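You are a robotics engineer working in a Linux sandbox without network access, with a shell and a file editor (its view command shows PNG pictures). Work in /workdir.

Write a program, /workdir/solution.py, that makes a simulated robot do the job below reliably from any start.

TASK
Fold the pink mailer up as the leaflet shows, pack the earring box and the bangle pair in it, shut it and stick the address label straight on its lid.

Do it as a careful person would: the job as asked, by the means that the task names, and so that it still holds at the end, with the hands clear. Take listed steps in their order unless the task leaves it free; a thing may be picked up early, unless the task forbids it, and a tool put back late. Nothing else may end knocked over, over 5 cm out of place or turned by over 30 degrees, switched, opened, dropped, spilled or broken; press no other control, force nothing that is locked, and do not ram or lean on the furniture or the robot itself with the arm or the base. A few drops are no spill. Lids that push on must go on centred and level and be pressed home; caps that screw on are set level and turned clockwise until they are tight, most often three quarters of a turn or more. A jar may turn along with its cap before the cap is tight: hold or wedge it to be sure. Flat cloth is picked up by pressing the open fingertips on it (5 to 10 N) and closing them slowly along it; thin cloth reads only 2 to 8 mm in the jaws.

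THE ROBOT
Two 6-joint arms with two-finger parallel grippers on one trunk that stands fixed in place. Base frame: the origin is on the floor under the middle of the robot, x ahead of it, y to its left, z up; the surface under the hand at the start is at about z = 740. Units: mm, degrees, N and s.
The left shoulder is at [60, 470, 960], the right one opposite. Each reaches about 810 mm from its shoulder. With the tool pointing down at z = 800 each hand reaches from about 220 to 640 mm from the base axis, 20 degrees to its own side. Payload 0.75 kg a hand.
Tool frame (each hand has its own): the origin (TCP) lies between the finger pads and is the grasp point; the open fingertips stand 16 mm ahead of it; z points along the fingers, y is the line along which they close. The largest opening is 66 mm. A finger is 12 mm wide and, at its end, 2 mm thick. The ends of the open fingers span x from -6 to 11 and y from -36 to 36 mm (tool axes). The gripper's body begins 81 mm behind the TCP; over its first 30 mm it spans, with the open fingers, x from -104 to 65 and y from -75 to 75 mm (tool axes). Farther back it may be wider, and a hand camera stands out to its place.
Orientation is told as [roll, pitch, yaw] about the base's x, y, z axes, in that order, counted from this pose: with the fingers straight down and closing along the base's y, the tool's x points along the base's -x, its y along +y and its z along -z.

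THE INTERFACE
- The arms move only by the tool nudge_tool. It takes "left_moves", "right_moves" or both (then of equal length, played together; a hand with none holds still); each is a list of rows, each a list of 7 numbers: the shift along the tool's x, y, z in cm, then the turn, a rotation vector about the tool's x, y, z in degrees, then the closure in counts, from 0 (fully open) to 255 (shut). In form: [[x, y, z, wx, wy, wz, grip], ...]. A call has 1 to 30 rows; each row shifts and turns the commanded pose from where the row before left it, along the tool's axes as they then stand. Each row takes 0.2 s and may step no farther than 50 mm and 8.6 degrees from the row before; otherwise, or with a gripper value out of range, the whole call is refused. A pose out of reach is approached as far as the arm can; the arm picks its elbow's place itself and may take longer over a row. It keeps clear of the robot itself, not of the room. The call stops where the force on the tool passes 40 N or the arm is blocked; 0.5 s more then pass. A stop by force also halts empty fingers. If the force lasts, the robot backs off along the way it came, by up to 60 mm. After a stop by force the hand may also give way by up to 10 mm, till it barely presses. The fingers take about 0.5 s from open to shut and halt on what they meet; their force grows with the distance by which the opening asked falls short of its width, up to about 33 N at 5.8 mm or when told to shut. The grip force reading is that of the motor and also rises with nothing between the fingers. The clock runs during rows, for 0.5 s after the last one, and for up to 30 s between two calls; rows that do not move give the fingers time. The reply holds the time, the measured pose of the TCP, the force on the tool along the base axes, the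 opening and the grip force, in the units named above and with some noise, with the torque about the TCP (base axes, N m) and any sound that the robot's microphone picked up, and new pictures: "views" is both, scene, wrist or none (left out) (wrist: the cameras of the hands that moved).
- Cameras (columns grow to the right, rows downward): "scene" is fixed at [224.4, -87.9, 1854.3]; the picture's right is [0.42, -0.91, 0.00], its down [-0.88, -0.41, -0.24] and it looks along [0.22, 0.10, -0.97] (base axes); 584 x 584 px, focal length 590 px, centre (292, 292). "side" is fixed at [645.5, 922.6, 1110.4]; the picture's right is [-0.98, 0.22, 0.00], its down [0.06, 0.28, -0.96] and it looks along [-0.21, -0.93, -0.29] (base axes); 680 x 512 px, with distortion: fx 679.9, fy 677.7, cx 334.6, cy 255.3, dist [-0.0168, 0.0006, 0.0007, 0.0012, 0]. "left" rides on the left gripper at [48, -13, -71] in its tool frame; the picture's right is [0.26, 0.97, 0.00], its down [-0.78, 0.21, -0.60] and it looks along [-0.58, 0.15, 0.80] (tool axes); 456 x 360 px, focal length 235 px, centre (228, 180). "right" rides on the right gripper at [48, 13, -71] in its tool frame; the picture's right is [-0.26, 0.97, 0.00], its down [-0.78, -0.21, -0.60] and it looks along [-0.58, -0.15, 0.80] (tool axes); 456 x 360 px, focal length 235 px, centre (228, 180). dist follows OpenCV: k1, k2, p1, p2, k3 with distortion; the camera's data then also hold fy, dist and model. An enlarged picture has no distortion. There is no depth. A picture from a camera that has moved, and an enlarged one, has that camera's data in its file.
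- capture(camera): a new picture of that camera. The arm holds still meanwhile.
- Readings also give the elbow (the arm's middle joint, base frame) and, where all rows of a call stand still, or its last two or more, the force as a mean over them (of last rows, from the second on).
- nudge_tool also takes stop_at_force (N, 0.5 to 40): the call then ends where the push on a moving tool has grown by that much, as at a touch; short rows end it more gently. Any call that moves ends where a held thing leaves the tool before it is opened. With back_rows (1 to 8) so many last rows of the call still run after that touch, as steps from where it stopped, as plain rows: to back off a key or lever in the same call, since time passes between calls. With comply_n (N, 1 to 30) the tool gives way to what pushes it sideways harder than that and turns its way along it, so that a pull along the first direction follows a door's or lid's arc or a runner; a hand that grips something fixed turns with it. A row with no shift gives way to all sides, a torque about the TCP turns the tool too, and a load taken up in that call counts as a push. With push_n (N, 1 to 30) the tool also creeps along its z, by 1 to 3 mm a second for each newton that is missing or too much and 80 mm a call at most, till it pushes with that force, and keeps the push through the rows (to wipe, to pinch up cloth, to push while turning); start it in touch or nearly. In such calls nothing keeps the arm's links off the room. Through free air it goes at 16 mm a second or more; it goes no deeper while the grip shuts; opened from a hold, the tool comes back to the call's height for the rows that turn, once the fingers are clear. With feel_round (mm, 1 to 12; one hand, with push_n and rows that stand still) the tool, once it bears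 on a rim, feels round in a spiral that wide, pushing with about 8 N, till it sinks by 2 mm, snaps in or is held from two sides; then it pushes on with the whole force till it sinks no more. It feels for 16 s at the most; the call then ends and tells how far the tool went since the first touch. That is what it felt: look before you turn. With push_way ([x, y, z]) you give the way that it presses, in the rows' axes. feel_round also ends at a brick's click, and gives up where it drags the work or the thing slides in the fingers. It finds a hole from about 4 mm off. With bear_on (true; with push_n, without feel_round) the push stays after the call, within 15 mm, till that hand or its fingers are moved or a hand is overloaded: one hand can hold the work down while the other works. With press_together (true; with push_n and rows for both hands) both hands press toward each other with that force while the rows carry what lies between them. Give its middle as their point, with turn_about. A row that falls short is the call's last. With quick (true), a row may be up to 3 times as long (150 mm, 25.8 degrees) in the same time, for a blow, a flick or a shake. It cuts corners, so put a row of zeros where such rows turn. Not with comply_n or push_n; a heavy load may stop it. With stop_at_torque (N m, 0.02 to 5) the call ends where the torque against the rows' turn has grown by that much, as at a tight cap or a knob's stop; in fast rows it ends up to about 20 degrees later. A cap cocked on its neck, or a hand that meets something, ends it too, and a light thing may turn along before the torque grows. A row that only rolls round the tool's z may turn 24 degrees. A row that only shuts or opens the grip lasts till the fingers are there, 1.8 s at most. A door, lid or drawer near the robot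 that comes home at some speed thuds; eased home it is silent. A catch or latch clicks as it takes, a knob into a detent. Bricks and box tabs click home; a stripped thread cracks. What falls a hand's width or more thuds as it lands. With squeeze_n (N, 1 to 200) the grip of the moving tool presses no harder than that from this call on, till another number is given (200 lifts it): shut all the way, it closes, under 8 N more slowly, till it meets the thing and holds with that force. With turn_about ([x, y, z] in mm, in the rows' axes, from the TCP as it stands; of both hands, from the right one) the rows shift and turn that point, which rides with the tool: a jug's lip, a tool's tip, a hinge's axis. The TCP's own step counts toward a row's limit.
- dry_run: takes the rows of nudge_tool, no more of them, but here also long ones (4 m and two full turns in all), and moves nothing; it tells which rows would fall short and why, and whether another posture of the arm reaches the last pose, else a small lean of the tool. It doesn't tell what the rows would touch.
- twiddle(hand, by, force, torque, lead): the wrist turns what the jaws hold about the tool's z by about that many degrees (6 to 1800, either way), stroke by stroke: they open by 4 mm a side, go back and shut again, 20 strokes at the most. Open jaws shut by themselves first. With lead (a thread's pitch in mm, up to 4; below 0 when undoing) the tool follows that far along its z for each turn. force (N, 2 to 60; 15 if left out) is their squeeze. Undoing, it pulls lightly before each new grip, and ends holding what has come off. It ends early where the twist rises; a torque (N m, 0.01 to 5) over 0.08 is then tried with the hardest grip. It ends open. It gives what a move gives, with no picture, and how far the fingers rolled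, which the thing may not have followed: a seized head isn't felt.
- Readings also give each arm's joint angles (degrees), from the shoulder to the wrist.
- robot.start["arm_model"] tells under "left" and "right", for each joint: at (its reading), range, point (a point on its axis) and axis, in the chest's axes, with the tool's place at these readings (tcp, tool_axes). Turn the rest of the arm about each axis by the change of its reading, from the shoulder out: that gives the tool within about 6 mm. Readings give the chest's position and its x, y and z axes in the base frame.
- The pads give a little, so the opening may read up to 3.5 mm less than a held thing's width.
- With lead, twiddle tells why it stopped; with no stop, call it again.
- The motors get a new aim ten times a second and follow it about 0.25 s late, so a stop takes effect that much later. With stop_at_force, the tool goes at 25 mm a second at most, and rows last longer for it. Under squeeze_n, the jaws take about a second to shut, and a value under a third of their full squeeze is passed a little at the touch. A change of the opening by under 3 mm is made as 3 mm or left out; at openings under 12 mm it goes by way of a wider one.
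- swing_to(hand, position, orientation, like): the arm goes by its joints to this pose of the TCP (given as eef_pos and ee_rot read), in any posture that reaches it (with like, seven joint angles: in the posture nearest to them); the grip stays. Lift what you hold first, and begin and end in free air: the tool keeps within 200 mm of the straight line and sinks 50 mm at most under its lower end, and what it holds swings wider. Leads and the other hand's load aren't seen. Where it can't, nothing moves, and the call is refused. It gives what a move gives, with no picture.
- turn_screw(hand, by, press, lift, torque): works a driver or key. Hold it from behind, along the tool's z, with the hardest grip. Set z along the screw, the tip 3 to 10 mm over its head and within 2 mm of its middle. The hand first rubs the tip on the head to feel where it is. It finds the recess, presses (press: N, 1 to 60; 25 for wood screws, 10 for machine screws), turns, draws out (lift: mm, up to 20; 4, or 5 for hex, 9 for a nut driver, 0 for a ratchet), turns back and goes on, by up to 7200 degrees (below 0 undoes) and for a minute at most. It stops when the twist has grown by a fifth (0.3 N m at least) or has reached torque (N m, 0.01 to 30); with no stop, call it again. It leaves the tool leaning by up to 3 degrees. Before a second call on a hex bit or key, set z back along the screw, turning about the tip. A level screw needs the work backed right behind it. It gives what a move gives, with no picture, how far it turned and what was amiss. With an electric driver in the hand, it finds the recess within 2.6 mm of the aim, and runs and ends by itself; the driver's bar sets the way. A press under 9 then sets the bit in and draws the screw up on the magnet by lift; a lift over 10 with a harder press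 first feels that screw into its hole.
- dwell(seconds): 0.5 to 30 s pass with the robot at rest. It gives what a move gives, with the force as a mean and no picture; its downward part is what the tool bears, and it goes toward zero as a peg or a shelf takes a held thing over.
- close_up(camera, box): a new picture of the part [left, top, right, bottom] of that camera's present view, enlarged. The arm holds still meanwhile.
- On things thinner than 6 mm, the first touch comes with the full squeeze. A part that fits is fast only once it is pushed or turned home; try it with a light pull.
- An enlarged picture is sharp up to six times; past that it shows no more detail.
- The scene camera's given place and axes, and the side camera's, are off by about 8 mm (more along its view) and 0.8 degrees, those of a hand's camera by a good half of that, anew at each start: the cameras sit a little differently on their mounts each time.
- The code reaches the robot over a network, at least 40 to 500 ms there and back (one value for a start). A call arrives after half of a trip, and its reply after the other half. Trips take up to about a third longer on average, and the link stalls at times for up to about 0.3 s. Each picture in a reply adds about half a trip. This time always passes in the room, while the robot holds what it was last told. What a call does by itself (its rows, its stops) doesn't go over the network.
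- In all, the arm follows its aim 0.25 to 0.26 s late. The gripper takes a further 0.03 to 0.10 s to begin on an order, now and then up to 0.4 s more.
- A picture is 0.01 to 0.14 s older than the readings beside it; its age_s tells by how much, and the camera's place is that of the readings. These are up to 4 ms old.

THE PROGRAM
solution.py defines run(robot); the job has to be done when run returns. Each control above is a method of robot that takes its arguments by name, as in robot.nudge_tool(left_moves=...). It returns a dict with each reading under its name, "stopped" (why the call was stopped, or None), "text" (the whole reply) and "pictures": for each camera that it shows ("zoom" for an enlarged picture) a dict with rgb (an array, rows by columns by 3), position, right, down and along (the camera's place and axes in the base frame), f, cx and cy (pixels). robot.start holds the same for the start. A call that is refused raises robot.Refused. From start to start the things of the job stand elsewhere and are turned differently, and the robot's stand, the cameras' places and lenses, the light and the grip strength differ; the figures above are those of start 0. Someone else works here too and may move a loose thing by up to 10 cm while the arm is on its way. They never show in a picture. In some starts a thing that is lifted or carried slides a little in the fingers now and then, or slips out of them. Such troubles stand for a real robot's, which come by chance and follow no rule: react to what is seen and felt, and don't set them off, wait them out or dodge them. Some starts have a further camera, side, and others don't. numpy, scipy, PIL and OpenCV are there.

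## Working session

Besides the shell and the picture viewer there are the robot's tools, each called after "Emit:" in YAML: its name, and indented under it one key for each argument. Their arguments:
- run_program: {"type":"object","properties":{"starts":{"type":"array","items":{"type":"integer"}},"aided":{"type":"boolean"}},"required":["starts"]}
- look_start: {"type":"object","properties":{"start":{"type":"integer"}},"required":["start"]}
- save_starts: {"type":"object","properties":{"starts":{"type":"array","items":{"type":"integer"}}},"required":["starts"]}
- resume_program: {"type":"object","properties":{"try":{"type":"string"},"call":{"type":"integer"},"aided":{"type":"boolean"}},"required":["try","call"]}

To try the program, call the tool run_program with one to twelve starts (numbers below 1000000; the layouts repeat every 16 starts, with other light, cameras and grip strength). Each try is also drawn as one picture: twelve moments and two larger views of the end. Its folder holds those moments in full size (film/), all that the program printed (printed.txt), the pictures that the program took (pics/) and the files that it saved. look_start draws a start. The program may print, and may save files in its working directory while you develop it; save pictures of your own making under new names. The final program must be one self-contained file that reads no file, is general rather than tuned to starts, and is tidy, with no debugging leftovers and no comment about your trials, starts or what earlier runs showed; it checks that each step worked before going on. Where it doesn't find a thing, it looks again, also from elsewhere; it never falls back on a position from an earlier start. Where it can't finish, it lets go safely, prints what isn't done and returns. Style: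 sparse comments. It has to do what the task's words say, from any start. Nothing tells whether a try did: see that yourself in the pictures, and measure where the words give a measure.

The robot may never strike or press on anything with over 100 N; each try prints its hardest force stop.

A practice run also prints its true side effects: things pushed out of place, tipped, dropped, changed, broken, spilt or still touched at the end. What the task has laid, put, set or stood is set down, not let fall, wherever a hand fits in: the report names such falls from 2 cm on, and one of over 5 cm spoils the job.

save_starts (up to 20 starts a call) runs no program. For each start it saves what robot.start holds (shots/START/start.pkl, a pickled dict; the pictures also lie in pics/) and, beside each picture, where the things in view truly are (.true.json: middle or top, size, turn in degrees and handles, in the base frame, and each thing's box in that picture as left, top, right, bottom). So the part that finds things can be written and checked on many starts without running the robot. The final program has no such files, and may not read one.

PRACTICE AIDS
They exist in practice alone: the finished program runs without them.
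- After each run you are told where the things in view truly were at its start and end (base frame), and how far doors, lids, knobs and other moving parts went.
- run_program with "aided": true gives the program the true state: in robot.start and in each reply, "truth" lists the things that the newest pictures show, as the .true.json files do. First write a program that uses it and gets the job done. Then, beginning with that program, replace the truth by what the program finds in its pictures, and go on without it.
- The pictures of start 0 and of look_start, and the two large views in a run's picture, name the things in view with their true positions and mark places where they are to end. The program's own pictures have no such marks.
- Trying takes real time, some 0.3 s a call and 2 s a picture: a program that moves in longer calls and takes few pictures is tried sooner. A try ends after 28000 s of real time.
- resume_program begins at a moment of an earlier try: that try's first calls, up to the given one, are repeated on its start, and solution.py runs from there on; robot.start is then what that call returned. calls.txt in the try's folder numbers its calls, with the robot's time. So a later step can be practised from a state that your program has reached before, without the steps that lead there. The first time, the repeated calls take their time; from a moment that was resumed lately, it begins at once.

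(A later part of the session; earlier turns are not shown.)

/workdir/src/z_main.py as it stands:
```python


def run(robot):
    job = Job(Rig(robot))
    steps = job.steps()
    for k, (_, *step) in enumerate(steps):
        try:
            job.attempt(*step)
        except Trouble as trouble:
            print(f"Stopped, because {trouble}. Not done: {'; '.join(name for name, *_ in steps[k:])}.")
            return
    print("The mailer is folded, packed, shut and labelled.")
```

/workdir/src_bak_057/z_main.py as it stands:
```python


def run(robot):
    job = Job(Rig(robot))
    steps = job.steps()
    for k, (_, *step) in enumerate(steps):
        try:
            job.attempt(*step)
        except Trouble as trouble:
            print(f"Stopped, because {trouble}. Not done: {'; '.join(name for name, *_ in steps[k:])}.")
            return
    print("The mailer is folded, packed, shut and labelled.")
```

View /workdir/a.png

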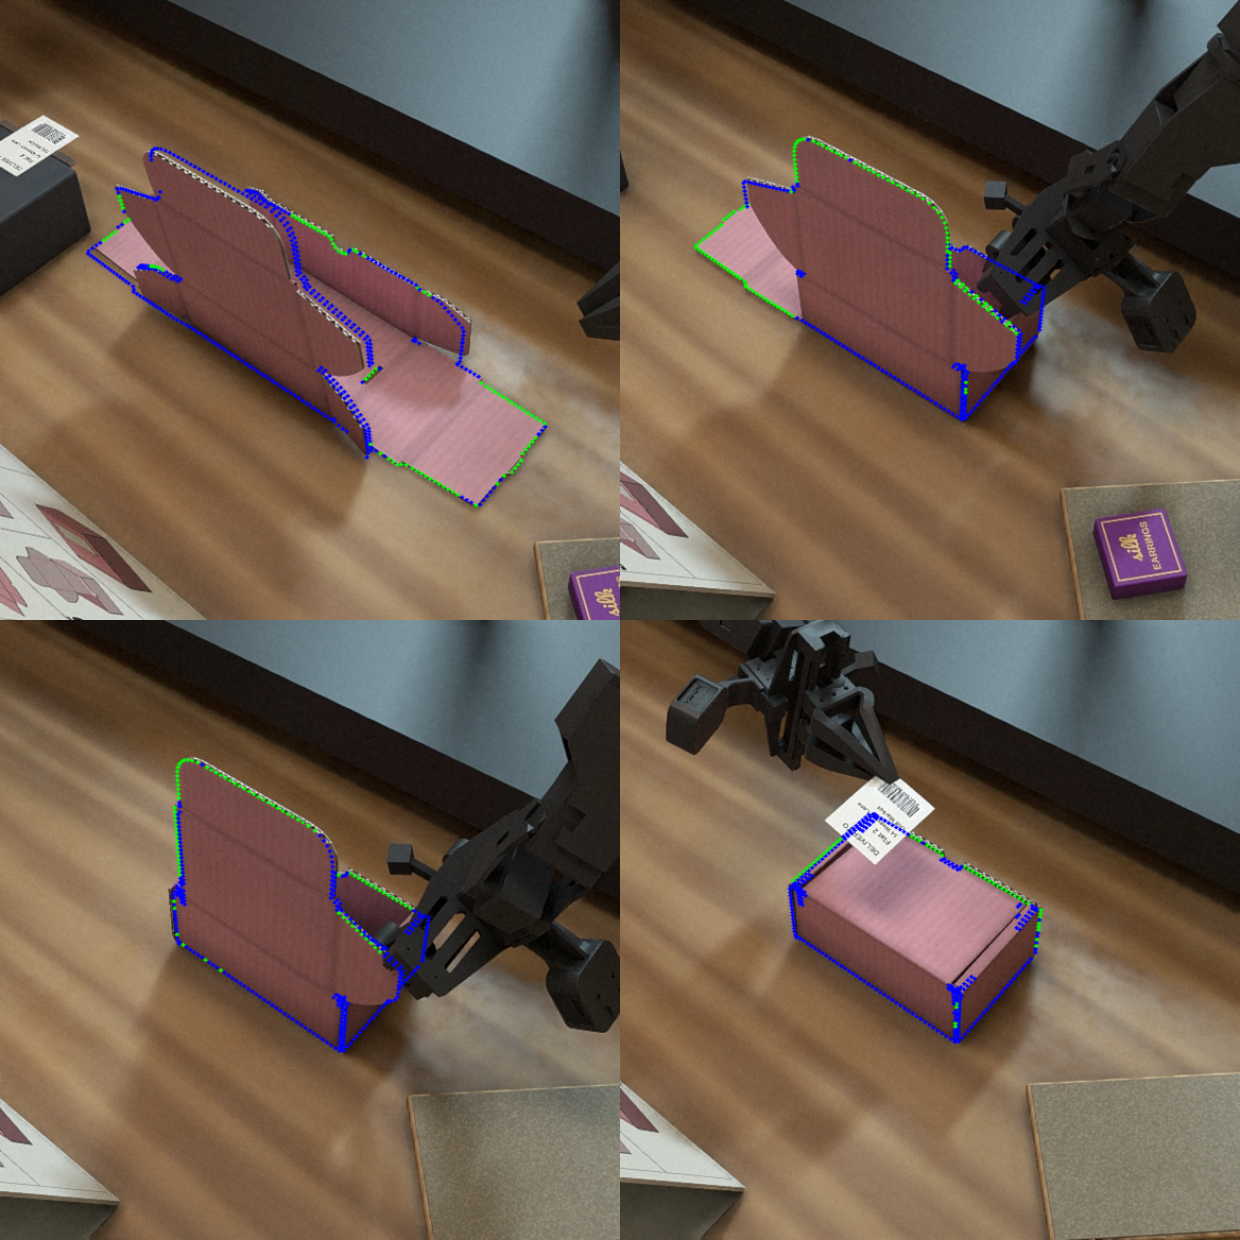

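```bash
cd /workdir && ls && wc -l src/*.py dev.py build.py x/full.py && cat build.py && cat dev.py && cat x/full.py
```

```text
a.png
build.py
dev.py
geo.py
kin.py
lay.py
lg.py
lib0.py
m1.txt
m2.txt
mock.py
mont.py
nn.sh
nt.sh
off.py
old
pics
q.sh
rect.py
runs
sh2.sh
shots
show.sh
solution.py
src
src_bak_049
src_bak_057
start0
t1.py
t10.py
t11.py
t12.py
t13.py
t14.py
t15.py
t16.py
t17.py
t18.py
t19.py
t2.py
t20.py
t21.py
t22.py
t23.py
t24.py
t25.py
t3.py
t4.py
t5.py
t6.py
t7.py
t8.py
t9.py
t_find.py
vis0.py
x
  378 src/a_core.py
  338 src/b_mailer.py
   85 src/c_things.py
  398 src/d_hand.py
  472 src/e_job.py
   12 src/z_main.py
  220 dev.py
   13 build.py
    6 x/full.py
 1922 total
"""build.py EXPERIMENT.py [RUN_DIR STATE] | build.py final"""
import sys,glob,base64,zlib
src=''.join(open(f).read() for f in sorted(glob.glob('src/[a-y]_*.py')))
if sys.argv[1]=='final':
    out=src+open('src/z_main.py').read()
else:
    st=''
    if len(sys.argv)>2:
        st=base64.b64encode(zlib.compress(open(f'runs/{sys.argv[2]}/state_{sys.argv[3]}.pkl','rb').read())).decode()
        print([l.strip() for l in open(f'runs/{sys.argv[2]}/states.txt') if l.split()[0]==sys.argv[3]])
    out=src+'\nCHECK=1\n'+open('dev.py').read()+f'\nSTATE="{st}"\n'+open(sys.argv[1]).read()
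compile(out,'solution.py','exec')
open('solution.py','w').write(out)


# ================= development layer
import re, pickle, io, base64, zlib, sys, traceback, time
np.set_printoptions(precision=1, suppress=True, linewidth=200)
LOG = []
NCALL = [0]
TRUTH = {}
SEEN = {}
_call = Rig.call


def _logged(self, name, **k):
    NCALL[0] += 1
    try:
        r = _call(self, name, **k)
    except Exception as e:
        LOG.append(dict(n=NCALL[0], name=name, refused=str(e)))
        raise
    e = dict(n=NCALL[0], name=name, args=k, reply={a: b for a, b in r.items() if a != 'pictures'},
             here={a.name: tuple(a.here) for a in self.arms}, goal={a.name: tuple(a.goal) for a in self.arms},
             q={a.name: a.q.copy() for a in self.arms}, qc={a.name: a.solve(*a.aim, a.q[4]) for a in self.arms}, cams={})
    for c, pic in (r.get('pictures') or {}).items():
        cam = Camera.of(pic)
        if c in ('left', 'right'):
            cam = getattr(self, c).camera(pic)
        elif c == 'scene' or k.get('camera') == 'scene':
            cam = cam._replace(R=self.scene.R, p=self.scene.p)
        e['cams'][c] = tuple(cam._replace(rgb=None))
    tr = r.get('truth')
    if tr and r.get('pictures'):
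        for t in (tr['things'] if isinstance(tr, dict) else tr):
            TRUTH[t['name']] = dict(t, n=NCALL[0])
    LOG.append(e)
    snd = [l for l in r.get('text', '').split('\n') if re.search('sound|click|thud|hear|stopp', l, re.I)]
    if snd:
        note('  SOUND', snd)
    return r


Rig.call = _logged
SHORT = {'front wall': 'F', 'back wall': 'B', 'lid': 'lid', 'tuck flap': 'tuck'}
for _s in ('left', 'right'):
    for _a, _b in [('outer wall', 'o'), ('wall top', 't'), ('inner wall', 'i'), ('front ear', 'fe'), ('back ear', 'be'), ('lid wing', 'w')]:
        SHORT[f'{_s} {_a}'] = _s[0].upper() + _b


def note(*a):
    with open('notes.txt', 'a') as f:
        print(f'{NCALL[0]}', ' '.join(' '.join(map(str, a)).replace('[ ', '[').split(' ')).replace('  ', ' ').replace('  ', ' '), file=f)


def arms_note(job, tag=''):
    out = []
    for a in job.rig.arms:
        if job.mailer is not None and norm(job.mailer.own(a.here.p)) < 530 and norm(a.here.p - SEEN.get(a.name, 0)) + abs(a.width - SEEN.get(a.name + 'w', 0)) > 0.7:
            SEEN[a.name], SEEN[a.name + 'w'] = a.here.p, a.width
            out.append(f'{a.name[0].upper()} {job.mailer.own(a.here.p)} miss {a.miss @ job.mailer.R} w {a.width} F {np.round(a.force @ job.mailer.R).astype(int)}')
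    snd = [l for l in LOG[-1].get('reply', {}).get('text', '').split('\n') if l and not l.startswith(('left_', 'right_', 'chest', 't:')) and 'joints allow' not in l] if LOG else ''
    note(tag, ' | '.join(out), snd or '')


def peek(job, tag='', cams=()):
    n0 = NCALL[0]
    arms_note(job, tag)
    if not cams or not PEEK[0]:
        return
    for c in cams:
        if isinstance(c, str) and c == 'side' and job.side_pic is None:
            c = 'scene'
        if isinstance(c, str) and c == 'side':
            cam = Camera.of(job.side_pic)
            px = cam.project(job.mailer.at([0, 20, 50]))
            h = 170 * cam.f / norm(cam.p - job.mailer.at([0, 0, 0]))
            x0, y0 = np.clip(px[0] - 1.2 * h, 0, 680 - 2.4 * h), np.clip(px[1] - .9 * h, 0, 512 - 1.8 * h)
            job.rig.call('close_up', camera='side', box=[int(x0), int(y0), int(x0 + 2.4 * h), int(y0 + 1.8 * h)])
        elif isinstance(c, Place):
            job.rig.overview(c.at([[-70, -70, 0], [70, 70, 0], [70, -70, 0], [-70, 70, 0]]))
            if job.side_pic is not None:
                cam = Camera.of(job.side_pic); px = cam.project(c.p); h = max(70 * cam.f / norm(cam.p - c.p), 45)
                x0, y0 = np.clip(px[0] - 1.2 * h, 0, 680 - 2.4 * h), np.clip(px[1] - .9 * h, 0, 512 - 1.8 * h)
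                job.rig.call('close_up', camera='side', box=[int(x0), int(y0), int(x0 + 2.4 * h), int(y0 + 1.8 * h)])
        elif not isinstance(c, str):
            job.rig.overview(job.mailer.at(c))
        elif c == 'scene':
            job.rig.overview(job.mailer.at([[-220, -120, 0], [220, -120, 0], [-150, 200, 0], [150, 200, 0]]))
        else:
            job.rig.call('capture', camera=c)
    truth_note(job, n0)


PEEK = [True]


def seen(job, m, spans, share):
    old, job.mailer = job.mailer, m
    truth_note(job, NCALL[0] - 3, f'look {m.x:.0f} {m.y:.0f} {m.yaw:.1f} s={share:.2f} ' + ' '.join(f'{nm(k)}={m.folds[k]:.0f}' for k in spans or ()))
    job.mailer = old


def nm(k): return {'front':'F','back':'B'}.get(k,k) if isinstance(k,str) else ('R' if k[1]>0 else 'L')+''.join(w[0] for w in k[0].split())


def truth_note(job, n0, head='  '):
    if not TRUTH:
        return head.strip() and note(head)
    s = ' '.join(f"{SHORT.get(k[12:], k[12:])}={v['now']:.0f}" for k, v in sorted(TRUTH.items()) if v['n'] > n0 and 'now' in v and abs(v['now']) >= 1)
    m = TRUTH.get('pink mailer')
    l = TRUTH.get('address label')
    if l and l['n'] > n0 and job.mailer.folds['lid'] > 45:
        s += f" LABEL {l['centre']} {job.mailer.own(l['centre'])} yaw {l['yaw']} tilt {l.get('tilt')} z {l.get('foot_top_z')} size {l['size']}"
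    note(head, 'T:', s, '|', m and m['n'] > n0 and f"{job.mailer.own(m['centre'])} {wrap(m['yaw'] - job.mailer.yaw):.0f} {m.get('tilt')}")


class _P(pickle.Pickler):
    def persistent_id(self, o):
        if isinstance(o, type) and globals().get(o.__name__) is o and o.__module__ == Job.__module__:
            return 'c:' + o.__name__
        if o is ROBOT[0]:
            return 'robot'
        if isinstance(o, np.ndarray) and o.ndim == 3 and o.dtype == np.uint8 and o.size > 1e5:
            return 'img:%d,%d,%d' % o.shape


class _U(pickle.Unpickler):
    def persistent_load(self, i):
        if i == 'robot':
            return ROBOT[0]
        if i.startswith('img:'):
            return np.zeros([int(v) for v in i[4:].split(',')], np.uint8)
        return globals()[i[2:]]


ROBOT = [None]


def checkpoint(job, name):
    b = io.BytesIO()
    job.rig.heard = ''
    _P(b).dump((NCALL[0], job))
    open(f'state_{name}.pkl', 'wb').write(b.getvalue())
    open('states.txt', 'a').write(f'{name} {NCALL[0]}\n')


Job.peek, Job.seen, Job.mark = peek, seen, checkpoint


def run(robot):
    ROBOT[0] = robot
    try:
        if STATE:
            NCALL[0], job = _U(io.BytesIO(zlib.decompress(base64.b64decode(STATE)))).load()
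        else:
            job = Job(Rig(robot))
            job.side_pic = robot.start['pictures'].get('side')
        try:
            experiment(job)
        finally:
            checkpoint(job, 'end')
    except Exception:
        note(traceback.format_exc())
        print(traceback.format_exc()[-600:])
    finally:
        pickle.dump(LOG, open('log.pkl', 'wb'))


def _hexa(a, b, step=9):
    """surface points of the solid between two rectangles (x0,x1,y0,y1,z)"""
    a, b = np.array(a, float), np.array(b, float); out = []
    n = int(abs(a[4] - b[4]) / step) + 2
    for k, t in enumerate(np.linspace(0, 1, n)):
        x0, x1, y0, y1, z = a + t * (b - a)
        xs, ys = np.linspace(x0, x1, int(abs(x1 - x0) / step) + 2), np.linspace(y0, y1, int(abs(y1 - y0) / step) + 2)
        out += [(x, y, z) for i, x in enumerate(xs) for j, y in enumerate(ys) if k in (0, n - 1) or i in (0, len(xs) - 1) or j in (0, len(ys) - 1)]
    return np.array(out)


_FINGER = np.vstack([_hexa((-1.5, 8.5, 0, 2.4, 16), (-28, 22, 4.5, 27, -43), 5), _hexa((-28, 22, 4.5, 27, -43), (-20, 20, 5, 27, -81))])
_BODY = {s: dict(rail=_hexa((-38, 38, -75, 75, -81), (-38, 38, -75, 75, -112)), body=_hexa((-35, 35, -40, 40, -112), (-30, 30, -30, 30, -225), 14),
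                 d405=np.vstack([_hexa((-108, -66, -22, 22, -81), (-116, -70, -22, 22, -130)), _hexa((-66, -30, -15, 15, -105), (-66, -30, -15, 15, -150))]),
                 cam=_hexa((42, 65, -13 * s - 12, -13 * s + 12, -64), (42, 65, -13 * s - 12, -13 * s + 12, -92))) for s in (1, -1)}


def hand_parts(arm, pose):
    f = _FINGER + [0, pose.gap / 2, 0]
    parts = dict(_BODY[arm.side], fingers=np.vstack([f, f * [1, -1, 1]]))
    return {k: (v - TIP) @ pose.R.T + pose.p for k, v in parts.items()}


def clearance(job, poses):
    from scipy.spatial import cKDTree
    P = {a: hand_parts(a, p) for a, p in poses.items()}
    out = {}
    for a, parts in P.items():
        body = np.vstack([v for k, v in parts.items() if k != 'fingers'])
        out['table ' + a.name] = body[:, 2].min() - TABLE
        out['plate ' + a.name] = np.maximum(body[:, 0] - 178, body[:, 2] - 834).min()
    A, B = [np.vstack(list(p.values())) for p in P.values()]
    out['hands'] = cKDTree(A).query(B)[0].min()
    return out


_play = Rig.play


def _checked(self, tracks, **k):
    worst = {}
    n = max(map(len, tracks.values()))
    for i in list(range(0, n, 3)) + [n - 1]:
        poses = {a: a.pose_at(*tracks[a][min(i, len(tracks[a]) - 1)]) if a in tracks and norm(a.miss) < 5 else a.here for a in self.arms}
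        for key, v in clearance(None, poses).items():
            worst[key] = min(worst.get(key, 1e9), v)
    bad = {k: round(v) for k, v in worst.items() if v < (20 if k == 'hands' else 8)}
    if bad:
        note('  TIGHT', bad)
    return _play(self, tracks, **k)


if 'CHECK' in globals():
    Rig.play = _checked
PEEK[0]=False
FIRST,LAST=0,99
def experiment(job):
    for k,(name,*step) in enumerate(job.steps()):
        if FIRST<=k<=LAST:
            note('==',k,name,LOG[-1]['reply'].get('t') if LOG else ''); job.mark(f's{k}'); job.attempt(*step)
```

```bash
cd /workdir && cat src/a_core.py
```

```text
"""Fold the pink mailer, pack it, shut it and label it."""
import itertools
import re
from collections import namedtuple
from contextlib import suppress

import cv2
import numpy as np
from scipy.optimize import least_squares
from scipy.spatial.distance import cdist
from scipy.spatial.transform import Rotation

TABLE = 740.0
CARD = 2.9
TIP = np.array([3.5, 0.0, 16.0])
OPEN = 66.0
X, Y, Z = np.eye(3)

Pose = namedtuple("Pose", "p R gap")


class Trouble(Exception):
    """A step that could not be done."""


def turn(vector):
    return Rotation.from_rotvec(np.array(vector, float), degrees=True).as_matrix()


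def turn_of(matrix):
    return Rotation.from_matrix(matrix).as_rotvec(degrees=True)


def spin(axis, degrees):
    c, s = cosd(degrees), sind(degrees)
    x, y, z = axis
    cross = np.array([[0, -z, y], [z, 0, -x], [-y, x, 0]])
    return c * np.eye(3) + s * cross + (1 - c) * np.outer(axis, axis)


def cosd(degrees):
    return np.cos(np.radians(degrees))


def sind(degrees):
    return np.sin(np.radians(degrees))


def atand(y, x):
    return np.degrees(np.arctan2(y, x))


def wrap(degrees, period=360):
    return (degrees + period / 2) % period - period / 2


def norm(v):
    return float(np.linalg.norm(v))


def unit(v):
    return np.asarray(v, float) / norm(v)


def axes(z, x):
    """Tool axes with the fingers along z and the tool's x as near to x as can be."""
    z = unit(z)
    x = unit(np.asarray(x, float) - z * np.dot(x, z))
    return np.column_stack([x, np.cross(z, x), z])


DOWN = axes(-Z, -X)
UNTWISTED = np.array([0, 0, 90, 0, 45, 0])


def blend(a, b, t):
    return Pose(a.p + t * (b.p - a.p), a.R @ turn(t * turn_of(a.R.T @ b.R)), a.gap + t * (b.gap - a.gap))


def shifted(pose, by):
    return pose._replace(p=pose.p + by)


# ---------------------------------------------------------------- the arms

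class Arm:
    """Kinematics, calibration and friction of one arm. Poses are those of the fingertips' middle."""

    LOW = np.array([-175, -104, 2, -175, -105, -175])
    HIGH = np.array([175, 70, 178, 175, 126, 175])
    SOFT = np.array([0.65, 0.25, 0.27, 0.6, 0.5, 4.5])
    UPPER, FORE, HAND = np.array([60.0, 0, 300]), 300.0, 199.75

    def __init__(self, name, start):
        self.name = name
        self.side = 1 if name == "left" else -1
        self.shoulder = np.array(start["arm_model"][name]["point"][1]) + np.round(start["chest position"])
        self.offset = np.zeros(6)
        self.give = np.array([0, 0.108, 0.12, 0.8, 0.5, 0] if self.side > 0 else [0, 0.131, 0.06, 0.8, 0.85, 0])
        self.read(start)
        p, R = self.forward(self.q)
        camera = Camera.of(start["pictures"][name])
        self.mount = R.T @ camera.R, R.T @ (camera.p - p)
        self.restart(self.q, self.q, self.width)

    def chain(self, q):
        """TCP, tool axes, and each joint's point and axis."""
        R = spin(Z, -self.side * q[0])
        hinge = R[:, 1]
        R = R @ spin(Y, q[1])
        elbow = self.shoulder + R @ self.UPPER
        R = R @ spin(Y, q[2])
        fore = R[:, 2]
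        wrist = elbow + self.FORE * fore
        R = R @ spin(Z, -self.side * q[3])
        pitch = R[:, 1]
        R = R @ spin(Y, q[4]) @ spin(Z, -self.side * q[5])
        points = np.array([self.shoulder, self.shoulder, elbow, wrist, wrist, wrist])
        ways = np.array([-self.side * Z, hinge, hinge, -self.side * fore, pitch, -self.side * R[:, 2]])
        return wrist + self.HAND * R[:, 2], R, points, ways

    def forward(self, q):
        return self.chain(q)[:2]

    def wrist_to(self, point):
        """The first three joints' angles that bring the wrist to this point."""
        d = point - self.shoulder
        upper, reach = norm(self.UPPER), norm(d)
        if not 60 < reach < upper + self.FORE - 2:
            raise Trouble(f"out of the {self.name} arm's reach")
        kink = atand(self.UPPER[0], self.UPPER[2])
        bend = np.degrees(np.arccos((reach ** 2 - upper ** 2 - self.FORE ** 2) / (2 * upper * self.FORE)))
        lift = atand(np.hypot(d[0], d[1]), d[2]) - atand(self.FORE * sind(bend), upper + self.FORE * cosd(bend))
        return [-self.side * atand(d[1], d[0]), lift - kink, bend + kink]

    def solve(self, p, R, branch):
        """Joint angles for a pose of the TCP, with the wrist bent to the side that the branch's sign tells."""
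        arm = self.wrist_to(p - self.HAND * R[:, 2])
        W = (spin(Z, -self.side * arm[0]) @ spin(Y, arm[1] + arm[2])).T @ R
        roll, twist = -self.side * atand(W[1, 2], W[0, 2]), -self.side * atand(W[2, 1], -W[2, 0])
        pitch = atand(np.hypot(W[0, 2], W[1, 2]), W[2, 2])
        return np.array(arm + ([roll, pitch, twist] if branch > 0 else [wrap(roll + 180), -pitch, wrap(twist + 180)]))

    def joints(self, pose, like=None):
        """The readings, like the given or present ones, at which the fingertips truly stand at a pose.

        At a joint's limit the hand's turn gives a little.
        """
        like = self.q_goal if like is None else like
        q = self.solve(pose.p - pose.R @ TIP, pose.R, like[4]) - self.offset
        if self.slack(like + wrap(q - like)) > -10:
            q = like + wrap(q - like)
        if self.slack(q) < -10:
            raise Trouble(f"beyond the {self.name} arm's joint limits")
        for _ in range(6 if self.slack(q) < 2 else 0):
            q = np.clip(q, self.LOW + 2, self.HIGH - 2)
            R = self.pose_at(q, 0).R
            q[:3] = self.wrist_to(pose.p - R @ (TIP + self.HAND * Z)) - self.offset[:3]
        return q

    def slack(self, q):
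        return np.minimum(q - self.LOW, self.HIGH - q).min()

    def entry(self, poses):
        """The joints at the first pose from which the hand can pass through them all; on the present branch if it will do."""
        def track(branch):
            q = np.unwrap([self.solve(pose.p - pose.R @ TIP, pose.R, branch) - self.offset for pose in poses], period=360, axis=0)
            return q - 360 * np.round(q.mean(0) / 360)

        present, other = track(self.q_goal[4]), track(-self.q_goal[4])
        return self.joints(poses[0], (present if self.slack(present) > min(25, self.slack(other)) else other)[0])

    def pose_at(self, q, gap):
        p, R = self.forward(q + self.offset)
        return Pose(p + R @ TIP, R, gap)

    def read(self, reply):
        R = Rotation.from_euler("xyz", reply[self.name + "_ee_rot"], degrees=True).as_matrix() @ DOWN
        self.q = np.delete(reply[self.name + "_joint angles"], 2)
        with suppress(Trouble):
            fine = self.solve(np.array(reply[self.name + "_eef_pos"]), R, self.q[4])
            if abs(fine - self.q).max() < 1:
                self.q = (self.q + fine) / 2
        self.width = reply[self.name + "_width"]
        self.force = np.array(reply[self.name + "_contact_force"])

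    @property
    def here(self):
        return self.pose_at(self.q, self.width)

    @property
    def miss(self):
        return self.here.p - self.goal.p

    def restart(self, q_goal, q_aim, gap):
        self.aim = self.forward(q_aim)
        self.q_goal, self.goal = q_goal, self.pose_at(q_goal, gap)
        self.lean = np.zeros(6)
        self.trim = np.zeros(6)

    def weight(self, q):
        """Each joint's torque from the arm's own weight, N m."""
        _, R, points, ways = self.chain(q)
        shoulder, elbow, wrist = points[1:4]
        fore = (wrist - elbow) / self.FORE
        parts = [(0.8, shoulder + 0.72 * (elbow - shoulder), 1), (0.79, elbow + 106 * fore, 2),
                 (0.32, elbow + 251 * fore, 3), (0.41, wrist + 47 * R[:, 2], 4), (0.7, wrist + R @ [-20, 0, 111], 5)]
        torque = np.zeros(6)
        for mass, centre, last in parts:
            lever = centre - points
            torque[:last + 1] += (9.81e-3 * mass * (ways[:, 1] * lever[:, 0] - ways[:, 0] * lever[:, 1]))[:last + 1]
        return torque

    def command(self, q):
        """The motors' aim that brings the joints to q against weight and friction."""
        self.lean = np.clip(self.lean + (q - self.q_goal) / 0.12, -1, 1)
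        self.q_goal = q
        load = self.weight(q)
        friction = np.array([0.29, 0.25 + 0.046 * abs(load[1]), 0.4, 0.15, 0.12, 0.24])
        return np.clip(q - self.give * load + self.lean * friction + self.trim, self.LOW + 0.5, self.HIGH - 0.5)

    def pressing(self, pose, force):
        """The pose to aim at for the fingertips to stay at `pose` and push with this force."""
        q = self.joints(pose)
        *_, points, ways = self.chain(q + self.offset)
        torque = (ways * np.cross((pose.p - points) / 1000, force)).sum(1)
        return self.pose_at(q + self.SOFT * torque, pose.gap)

    def row(self, q, gap):
        p, R = self.forward(self.command(q))
        old_p, old_R = self.aim
        self.aim = p, R
        grip = int(round(255 * (1 - np.clip(gap, 0, OPEN) / OPEN)))
        return (old_R.T @ (p - old_p) / 10).tolist() + turn_of(old_R.T @ R).tolist() + [grip]

    def correct(self):
        """Take what the joints still lack into the next command."""
        lack = self.q_goal - self.q
        for j in np.flatnonzero(abs(lack) > [0.06, 0.06, 0.08, 0.15, 0.15, 0.3]):
            self.trim[j] = np.clip(self.trim[j] + 0.8 * lack[j], -1.2, 1.2)
            self.lean[j] = np.sign(lack[j])

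    def camera(self, picture):
        p, R = self.forward(self.q + self.offset)
        return Camera.of(picture)._replace(R=R @ self.mount[0], p=p + R @ self.mount[1])


class Camera(namedtuple("Camera", "R p f centre rgb")):
    @classmethod
    def of(cls, picture):
        u, _, v = np.linalg.svd(np.column_stack([picture["right"], picture["down"], picture["along"]]))
        return cls(u @ v, np.array(picture["position"], float), picture["f"],
                   np.array([picture["cx"], picture["cy"]]), picture["rgb"])

    def project(self, points):
        d = (points - self.p) @ self.R
        return self.centre + self.f * d[..., :2] / np.maximum(d[..., 2:], 1)

    def cast(self, pixels, z):
        """Where the rays through these pixels meet the level plane at z."""
        d = (np.asarray(pixels, float) - self.centre) / self.f
        d = np.concatenate([d, np.ones_like(d[..., :1])], -1) @ self.R.T
        return self.p + d * (z - self.p[2]) / d[..., 2:]

    def moved(self, x):
        return self._replace(R=turn(x[3:6]) @ self.R, p=self.p + x[:3])


class Rig:
    """Both arms and the cameras."""

    def __init__(self, robot):
        self.robot = robot
        self.left, self.right = self.arms = Arm("left", robot.start), Arm("right", robot.start)
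        self.scene = Camera.of(robot.start["pictures"]["scene"])
        self.heard = ""

    def call(self, name, **arguments):
        try:
            reply = getattr(self.robot, name)(**arguments)
        except self.robot.Refused as refusal:
            raise Trouble(f"{name} was refused: {refusal}") from refusal
        self.heard += reply["text"]
        if "left_eef_pos" in reply:
            for arm in self.arms:
                arm.read(reply)
        return reply

    def aim_at(self, arm, p, R, like):
        """Set the motors' aim outright; nudges only tell its changes, and a stop loses it."""
        angles = Rotation.from_matrix(R @ DOWN).as_euler("xyz", degrees=True)
        for _ in range(3):
            if not self.call("swing_to", hand=arm.name, position=p.tolist(), orientation=angles.tolist(),
                             like=np.insert(like, 2, 0).tolist())["stopped"]:
                return
        raise Trouble(f"the {arm.name} arm is blocked")

    def swing(self, arm, q):
        """Go to these joint angles in one swing."""
        aim = np.clip(q - arm.give * arm.weight(q), arm.LOW + 0.5, arm.HIGH - 0.5)
        self.aim_at(arm, *arm.forward(aim), aim)
        arm.restart(q, aim, arm.goal.gap)

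    def play(self, tracks, **options):
        """Run lists of (joints, gap), one entry for each row. A stop for a lost hold is left to the fingers' width to judge."""
        count, done = max(map(len, tracks.values())), 0
        rows, aims = {}, {arm: [arm.aim] * count for arm in self.arms}
        for arm, track in tracks.items():
            rows[arm], aims[arm] = zip(*((arm.row(*entry), arm.aim) for entry in track + track[-1:] * (count - len(track))))
            arm.goal = arm.pose_at(*track[-1])
        while done < count:
            moves = {arm.name + "_moves": list(rows[arm][done:done + 30]) for arm in tracks}
            reply = self.call("nudge_tool", views="none", **moves, **options)
            slipped = re.search(r"row (\d+).*left the tool", reply["text"])
            done += int(slipped[1]) if slipped else 30
            if slipped:
                for arm in self.arms:
                    self.aim_at(arm, *aims[arm][done - 1], arm.q)
            elif reply["stopped"] or "out of reach" in reply["text"]:
                raise Trouble(f"the arm was stopped: {reply['stopped']}")

    def move(self, ways, step=5.0, rest=0, **options):
        """Lead each arm through its poses, `step` mm a row; the arms pass their n-th poses together."""
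        ways = {arm: [arm.goal] + ([way] if isinstance(way, Pose) else list(way)) for arm, way in ways.items()}
        tracks = {arm: [(arm.q_goal, arm.goal.gap)] for arm in ways}
        pace = min(1.5 + step / 3, 6.5)
        for k in range(1, max(map(len, ways.values()))):
            legs = {arm: (way[min(k - 1, len(way) - 1)], way[min(k, len(way) - 1)]) for arm, way in ways.items()}
            count = max(max(norm(b.p - a.p) / step, norm(turn_of(a.R.T @ b.R)) / pace,
                            abs(arm.joints(b) - tracks[arm][-1][0]).max() / (1.2 * pace), abs(b.gap - a.gap) / (3 * step))
                        for arm, (a, b) in legs.items())
            count = max(1, int(np.ceil(count - 0.05)))
            for arm, (a, b) in legs.items():
                for t in np.arange(1, count + 1) / count:
                    pose = blend(a, b, t)
                    q = arm.joints(pose)
                    if abs(q - tracks[arm][-1][0]).max() > 60:
                        raise Trouble(f"the {arm.name} wrist would have to flip")
                    tracks[arm].append((q, pose.gap))
        self.play({arm: track[1:] + track[-1:] * rest for arm, track in tracks.items()}, **options)

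    def travel(self, goals):
        """Take each arm through free air, by its joints, to these (joint angles, gap)."""
        def fits(count):
            for arm, (q, _) in goals.items():
                way = [arm.forward(at) for at in np.linspace(arm.q_goal, q, count + 1)]
                if any(norm(b[0] - a[0]) > 36 or norm(turn_of(a[1].T @ b[1])) > 7.2 for a, b in zip(way, way[1:])):
                    return False
            return True

        least = max(int(abs(q - arm.q_goal).max() / 9) + 1 for arm, (q, _) in goals.items())
        count = next(count for count in itertools.count(least) if fits(count))
        self.play({arm: [(at, gap) for at in np.linspace(arm.q_goal, q, count + 1)[1:]] for arm, (q, gap) in goals.items()})

    def settle(self, arm):
        """Work off what friction leaves between the fingertips and their goal, unless something is in their way."""
        for enough in (1.0, 1.4, 2.0):
            if norm(arm.miss) < enough or norm(arm.force) > 9:
                return
            arm.correct()
            self.play({arm: [(arm.q_goal, arm.goal.gap)] * 2})

    def look(self, arm):
        self.play({arm: [(arm.q_goal, arm.goal.gap)]})
        return arm.camera(self.call("capture", camera=arm.name)["pictures"][arm.name])

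    def overview(self, points=None):
        """A picture of the scene camera, enlarged to take in these points."""
        if points is None:
            picture = self.call("capture", camera="scene")["pictures"]["scene"]
        else:
            pixels = self.scene.project(np.asarray(points))
            size = np.array(self.scene.rgb.shape[1::-1])
            half = np.clip(np.ptp(pixels, axis=0).max() / 2, size.min() / 12, size.min() / 2)
            middle = np.clip((pixels.min(0) + pixels.max(0)) / 2, half, size - half)
            box = [int(v) for v in np.r_[middle - half, middle + half]]
            picture = self.call("close_up", camera="scene", box=box)["pictures"]["zoom"]
        return Camera.of(picture)._replace(R=self.scene.R, p=self.scene.p)
```

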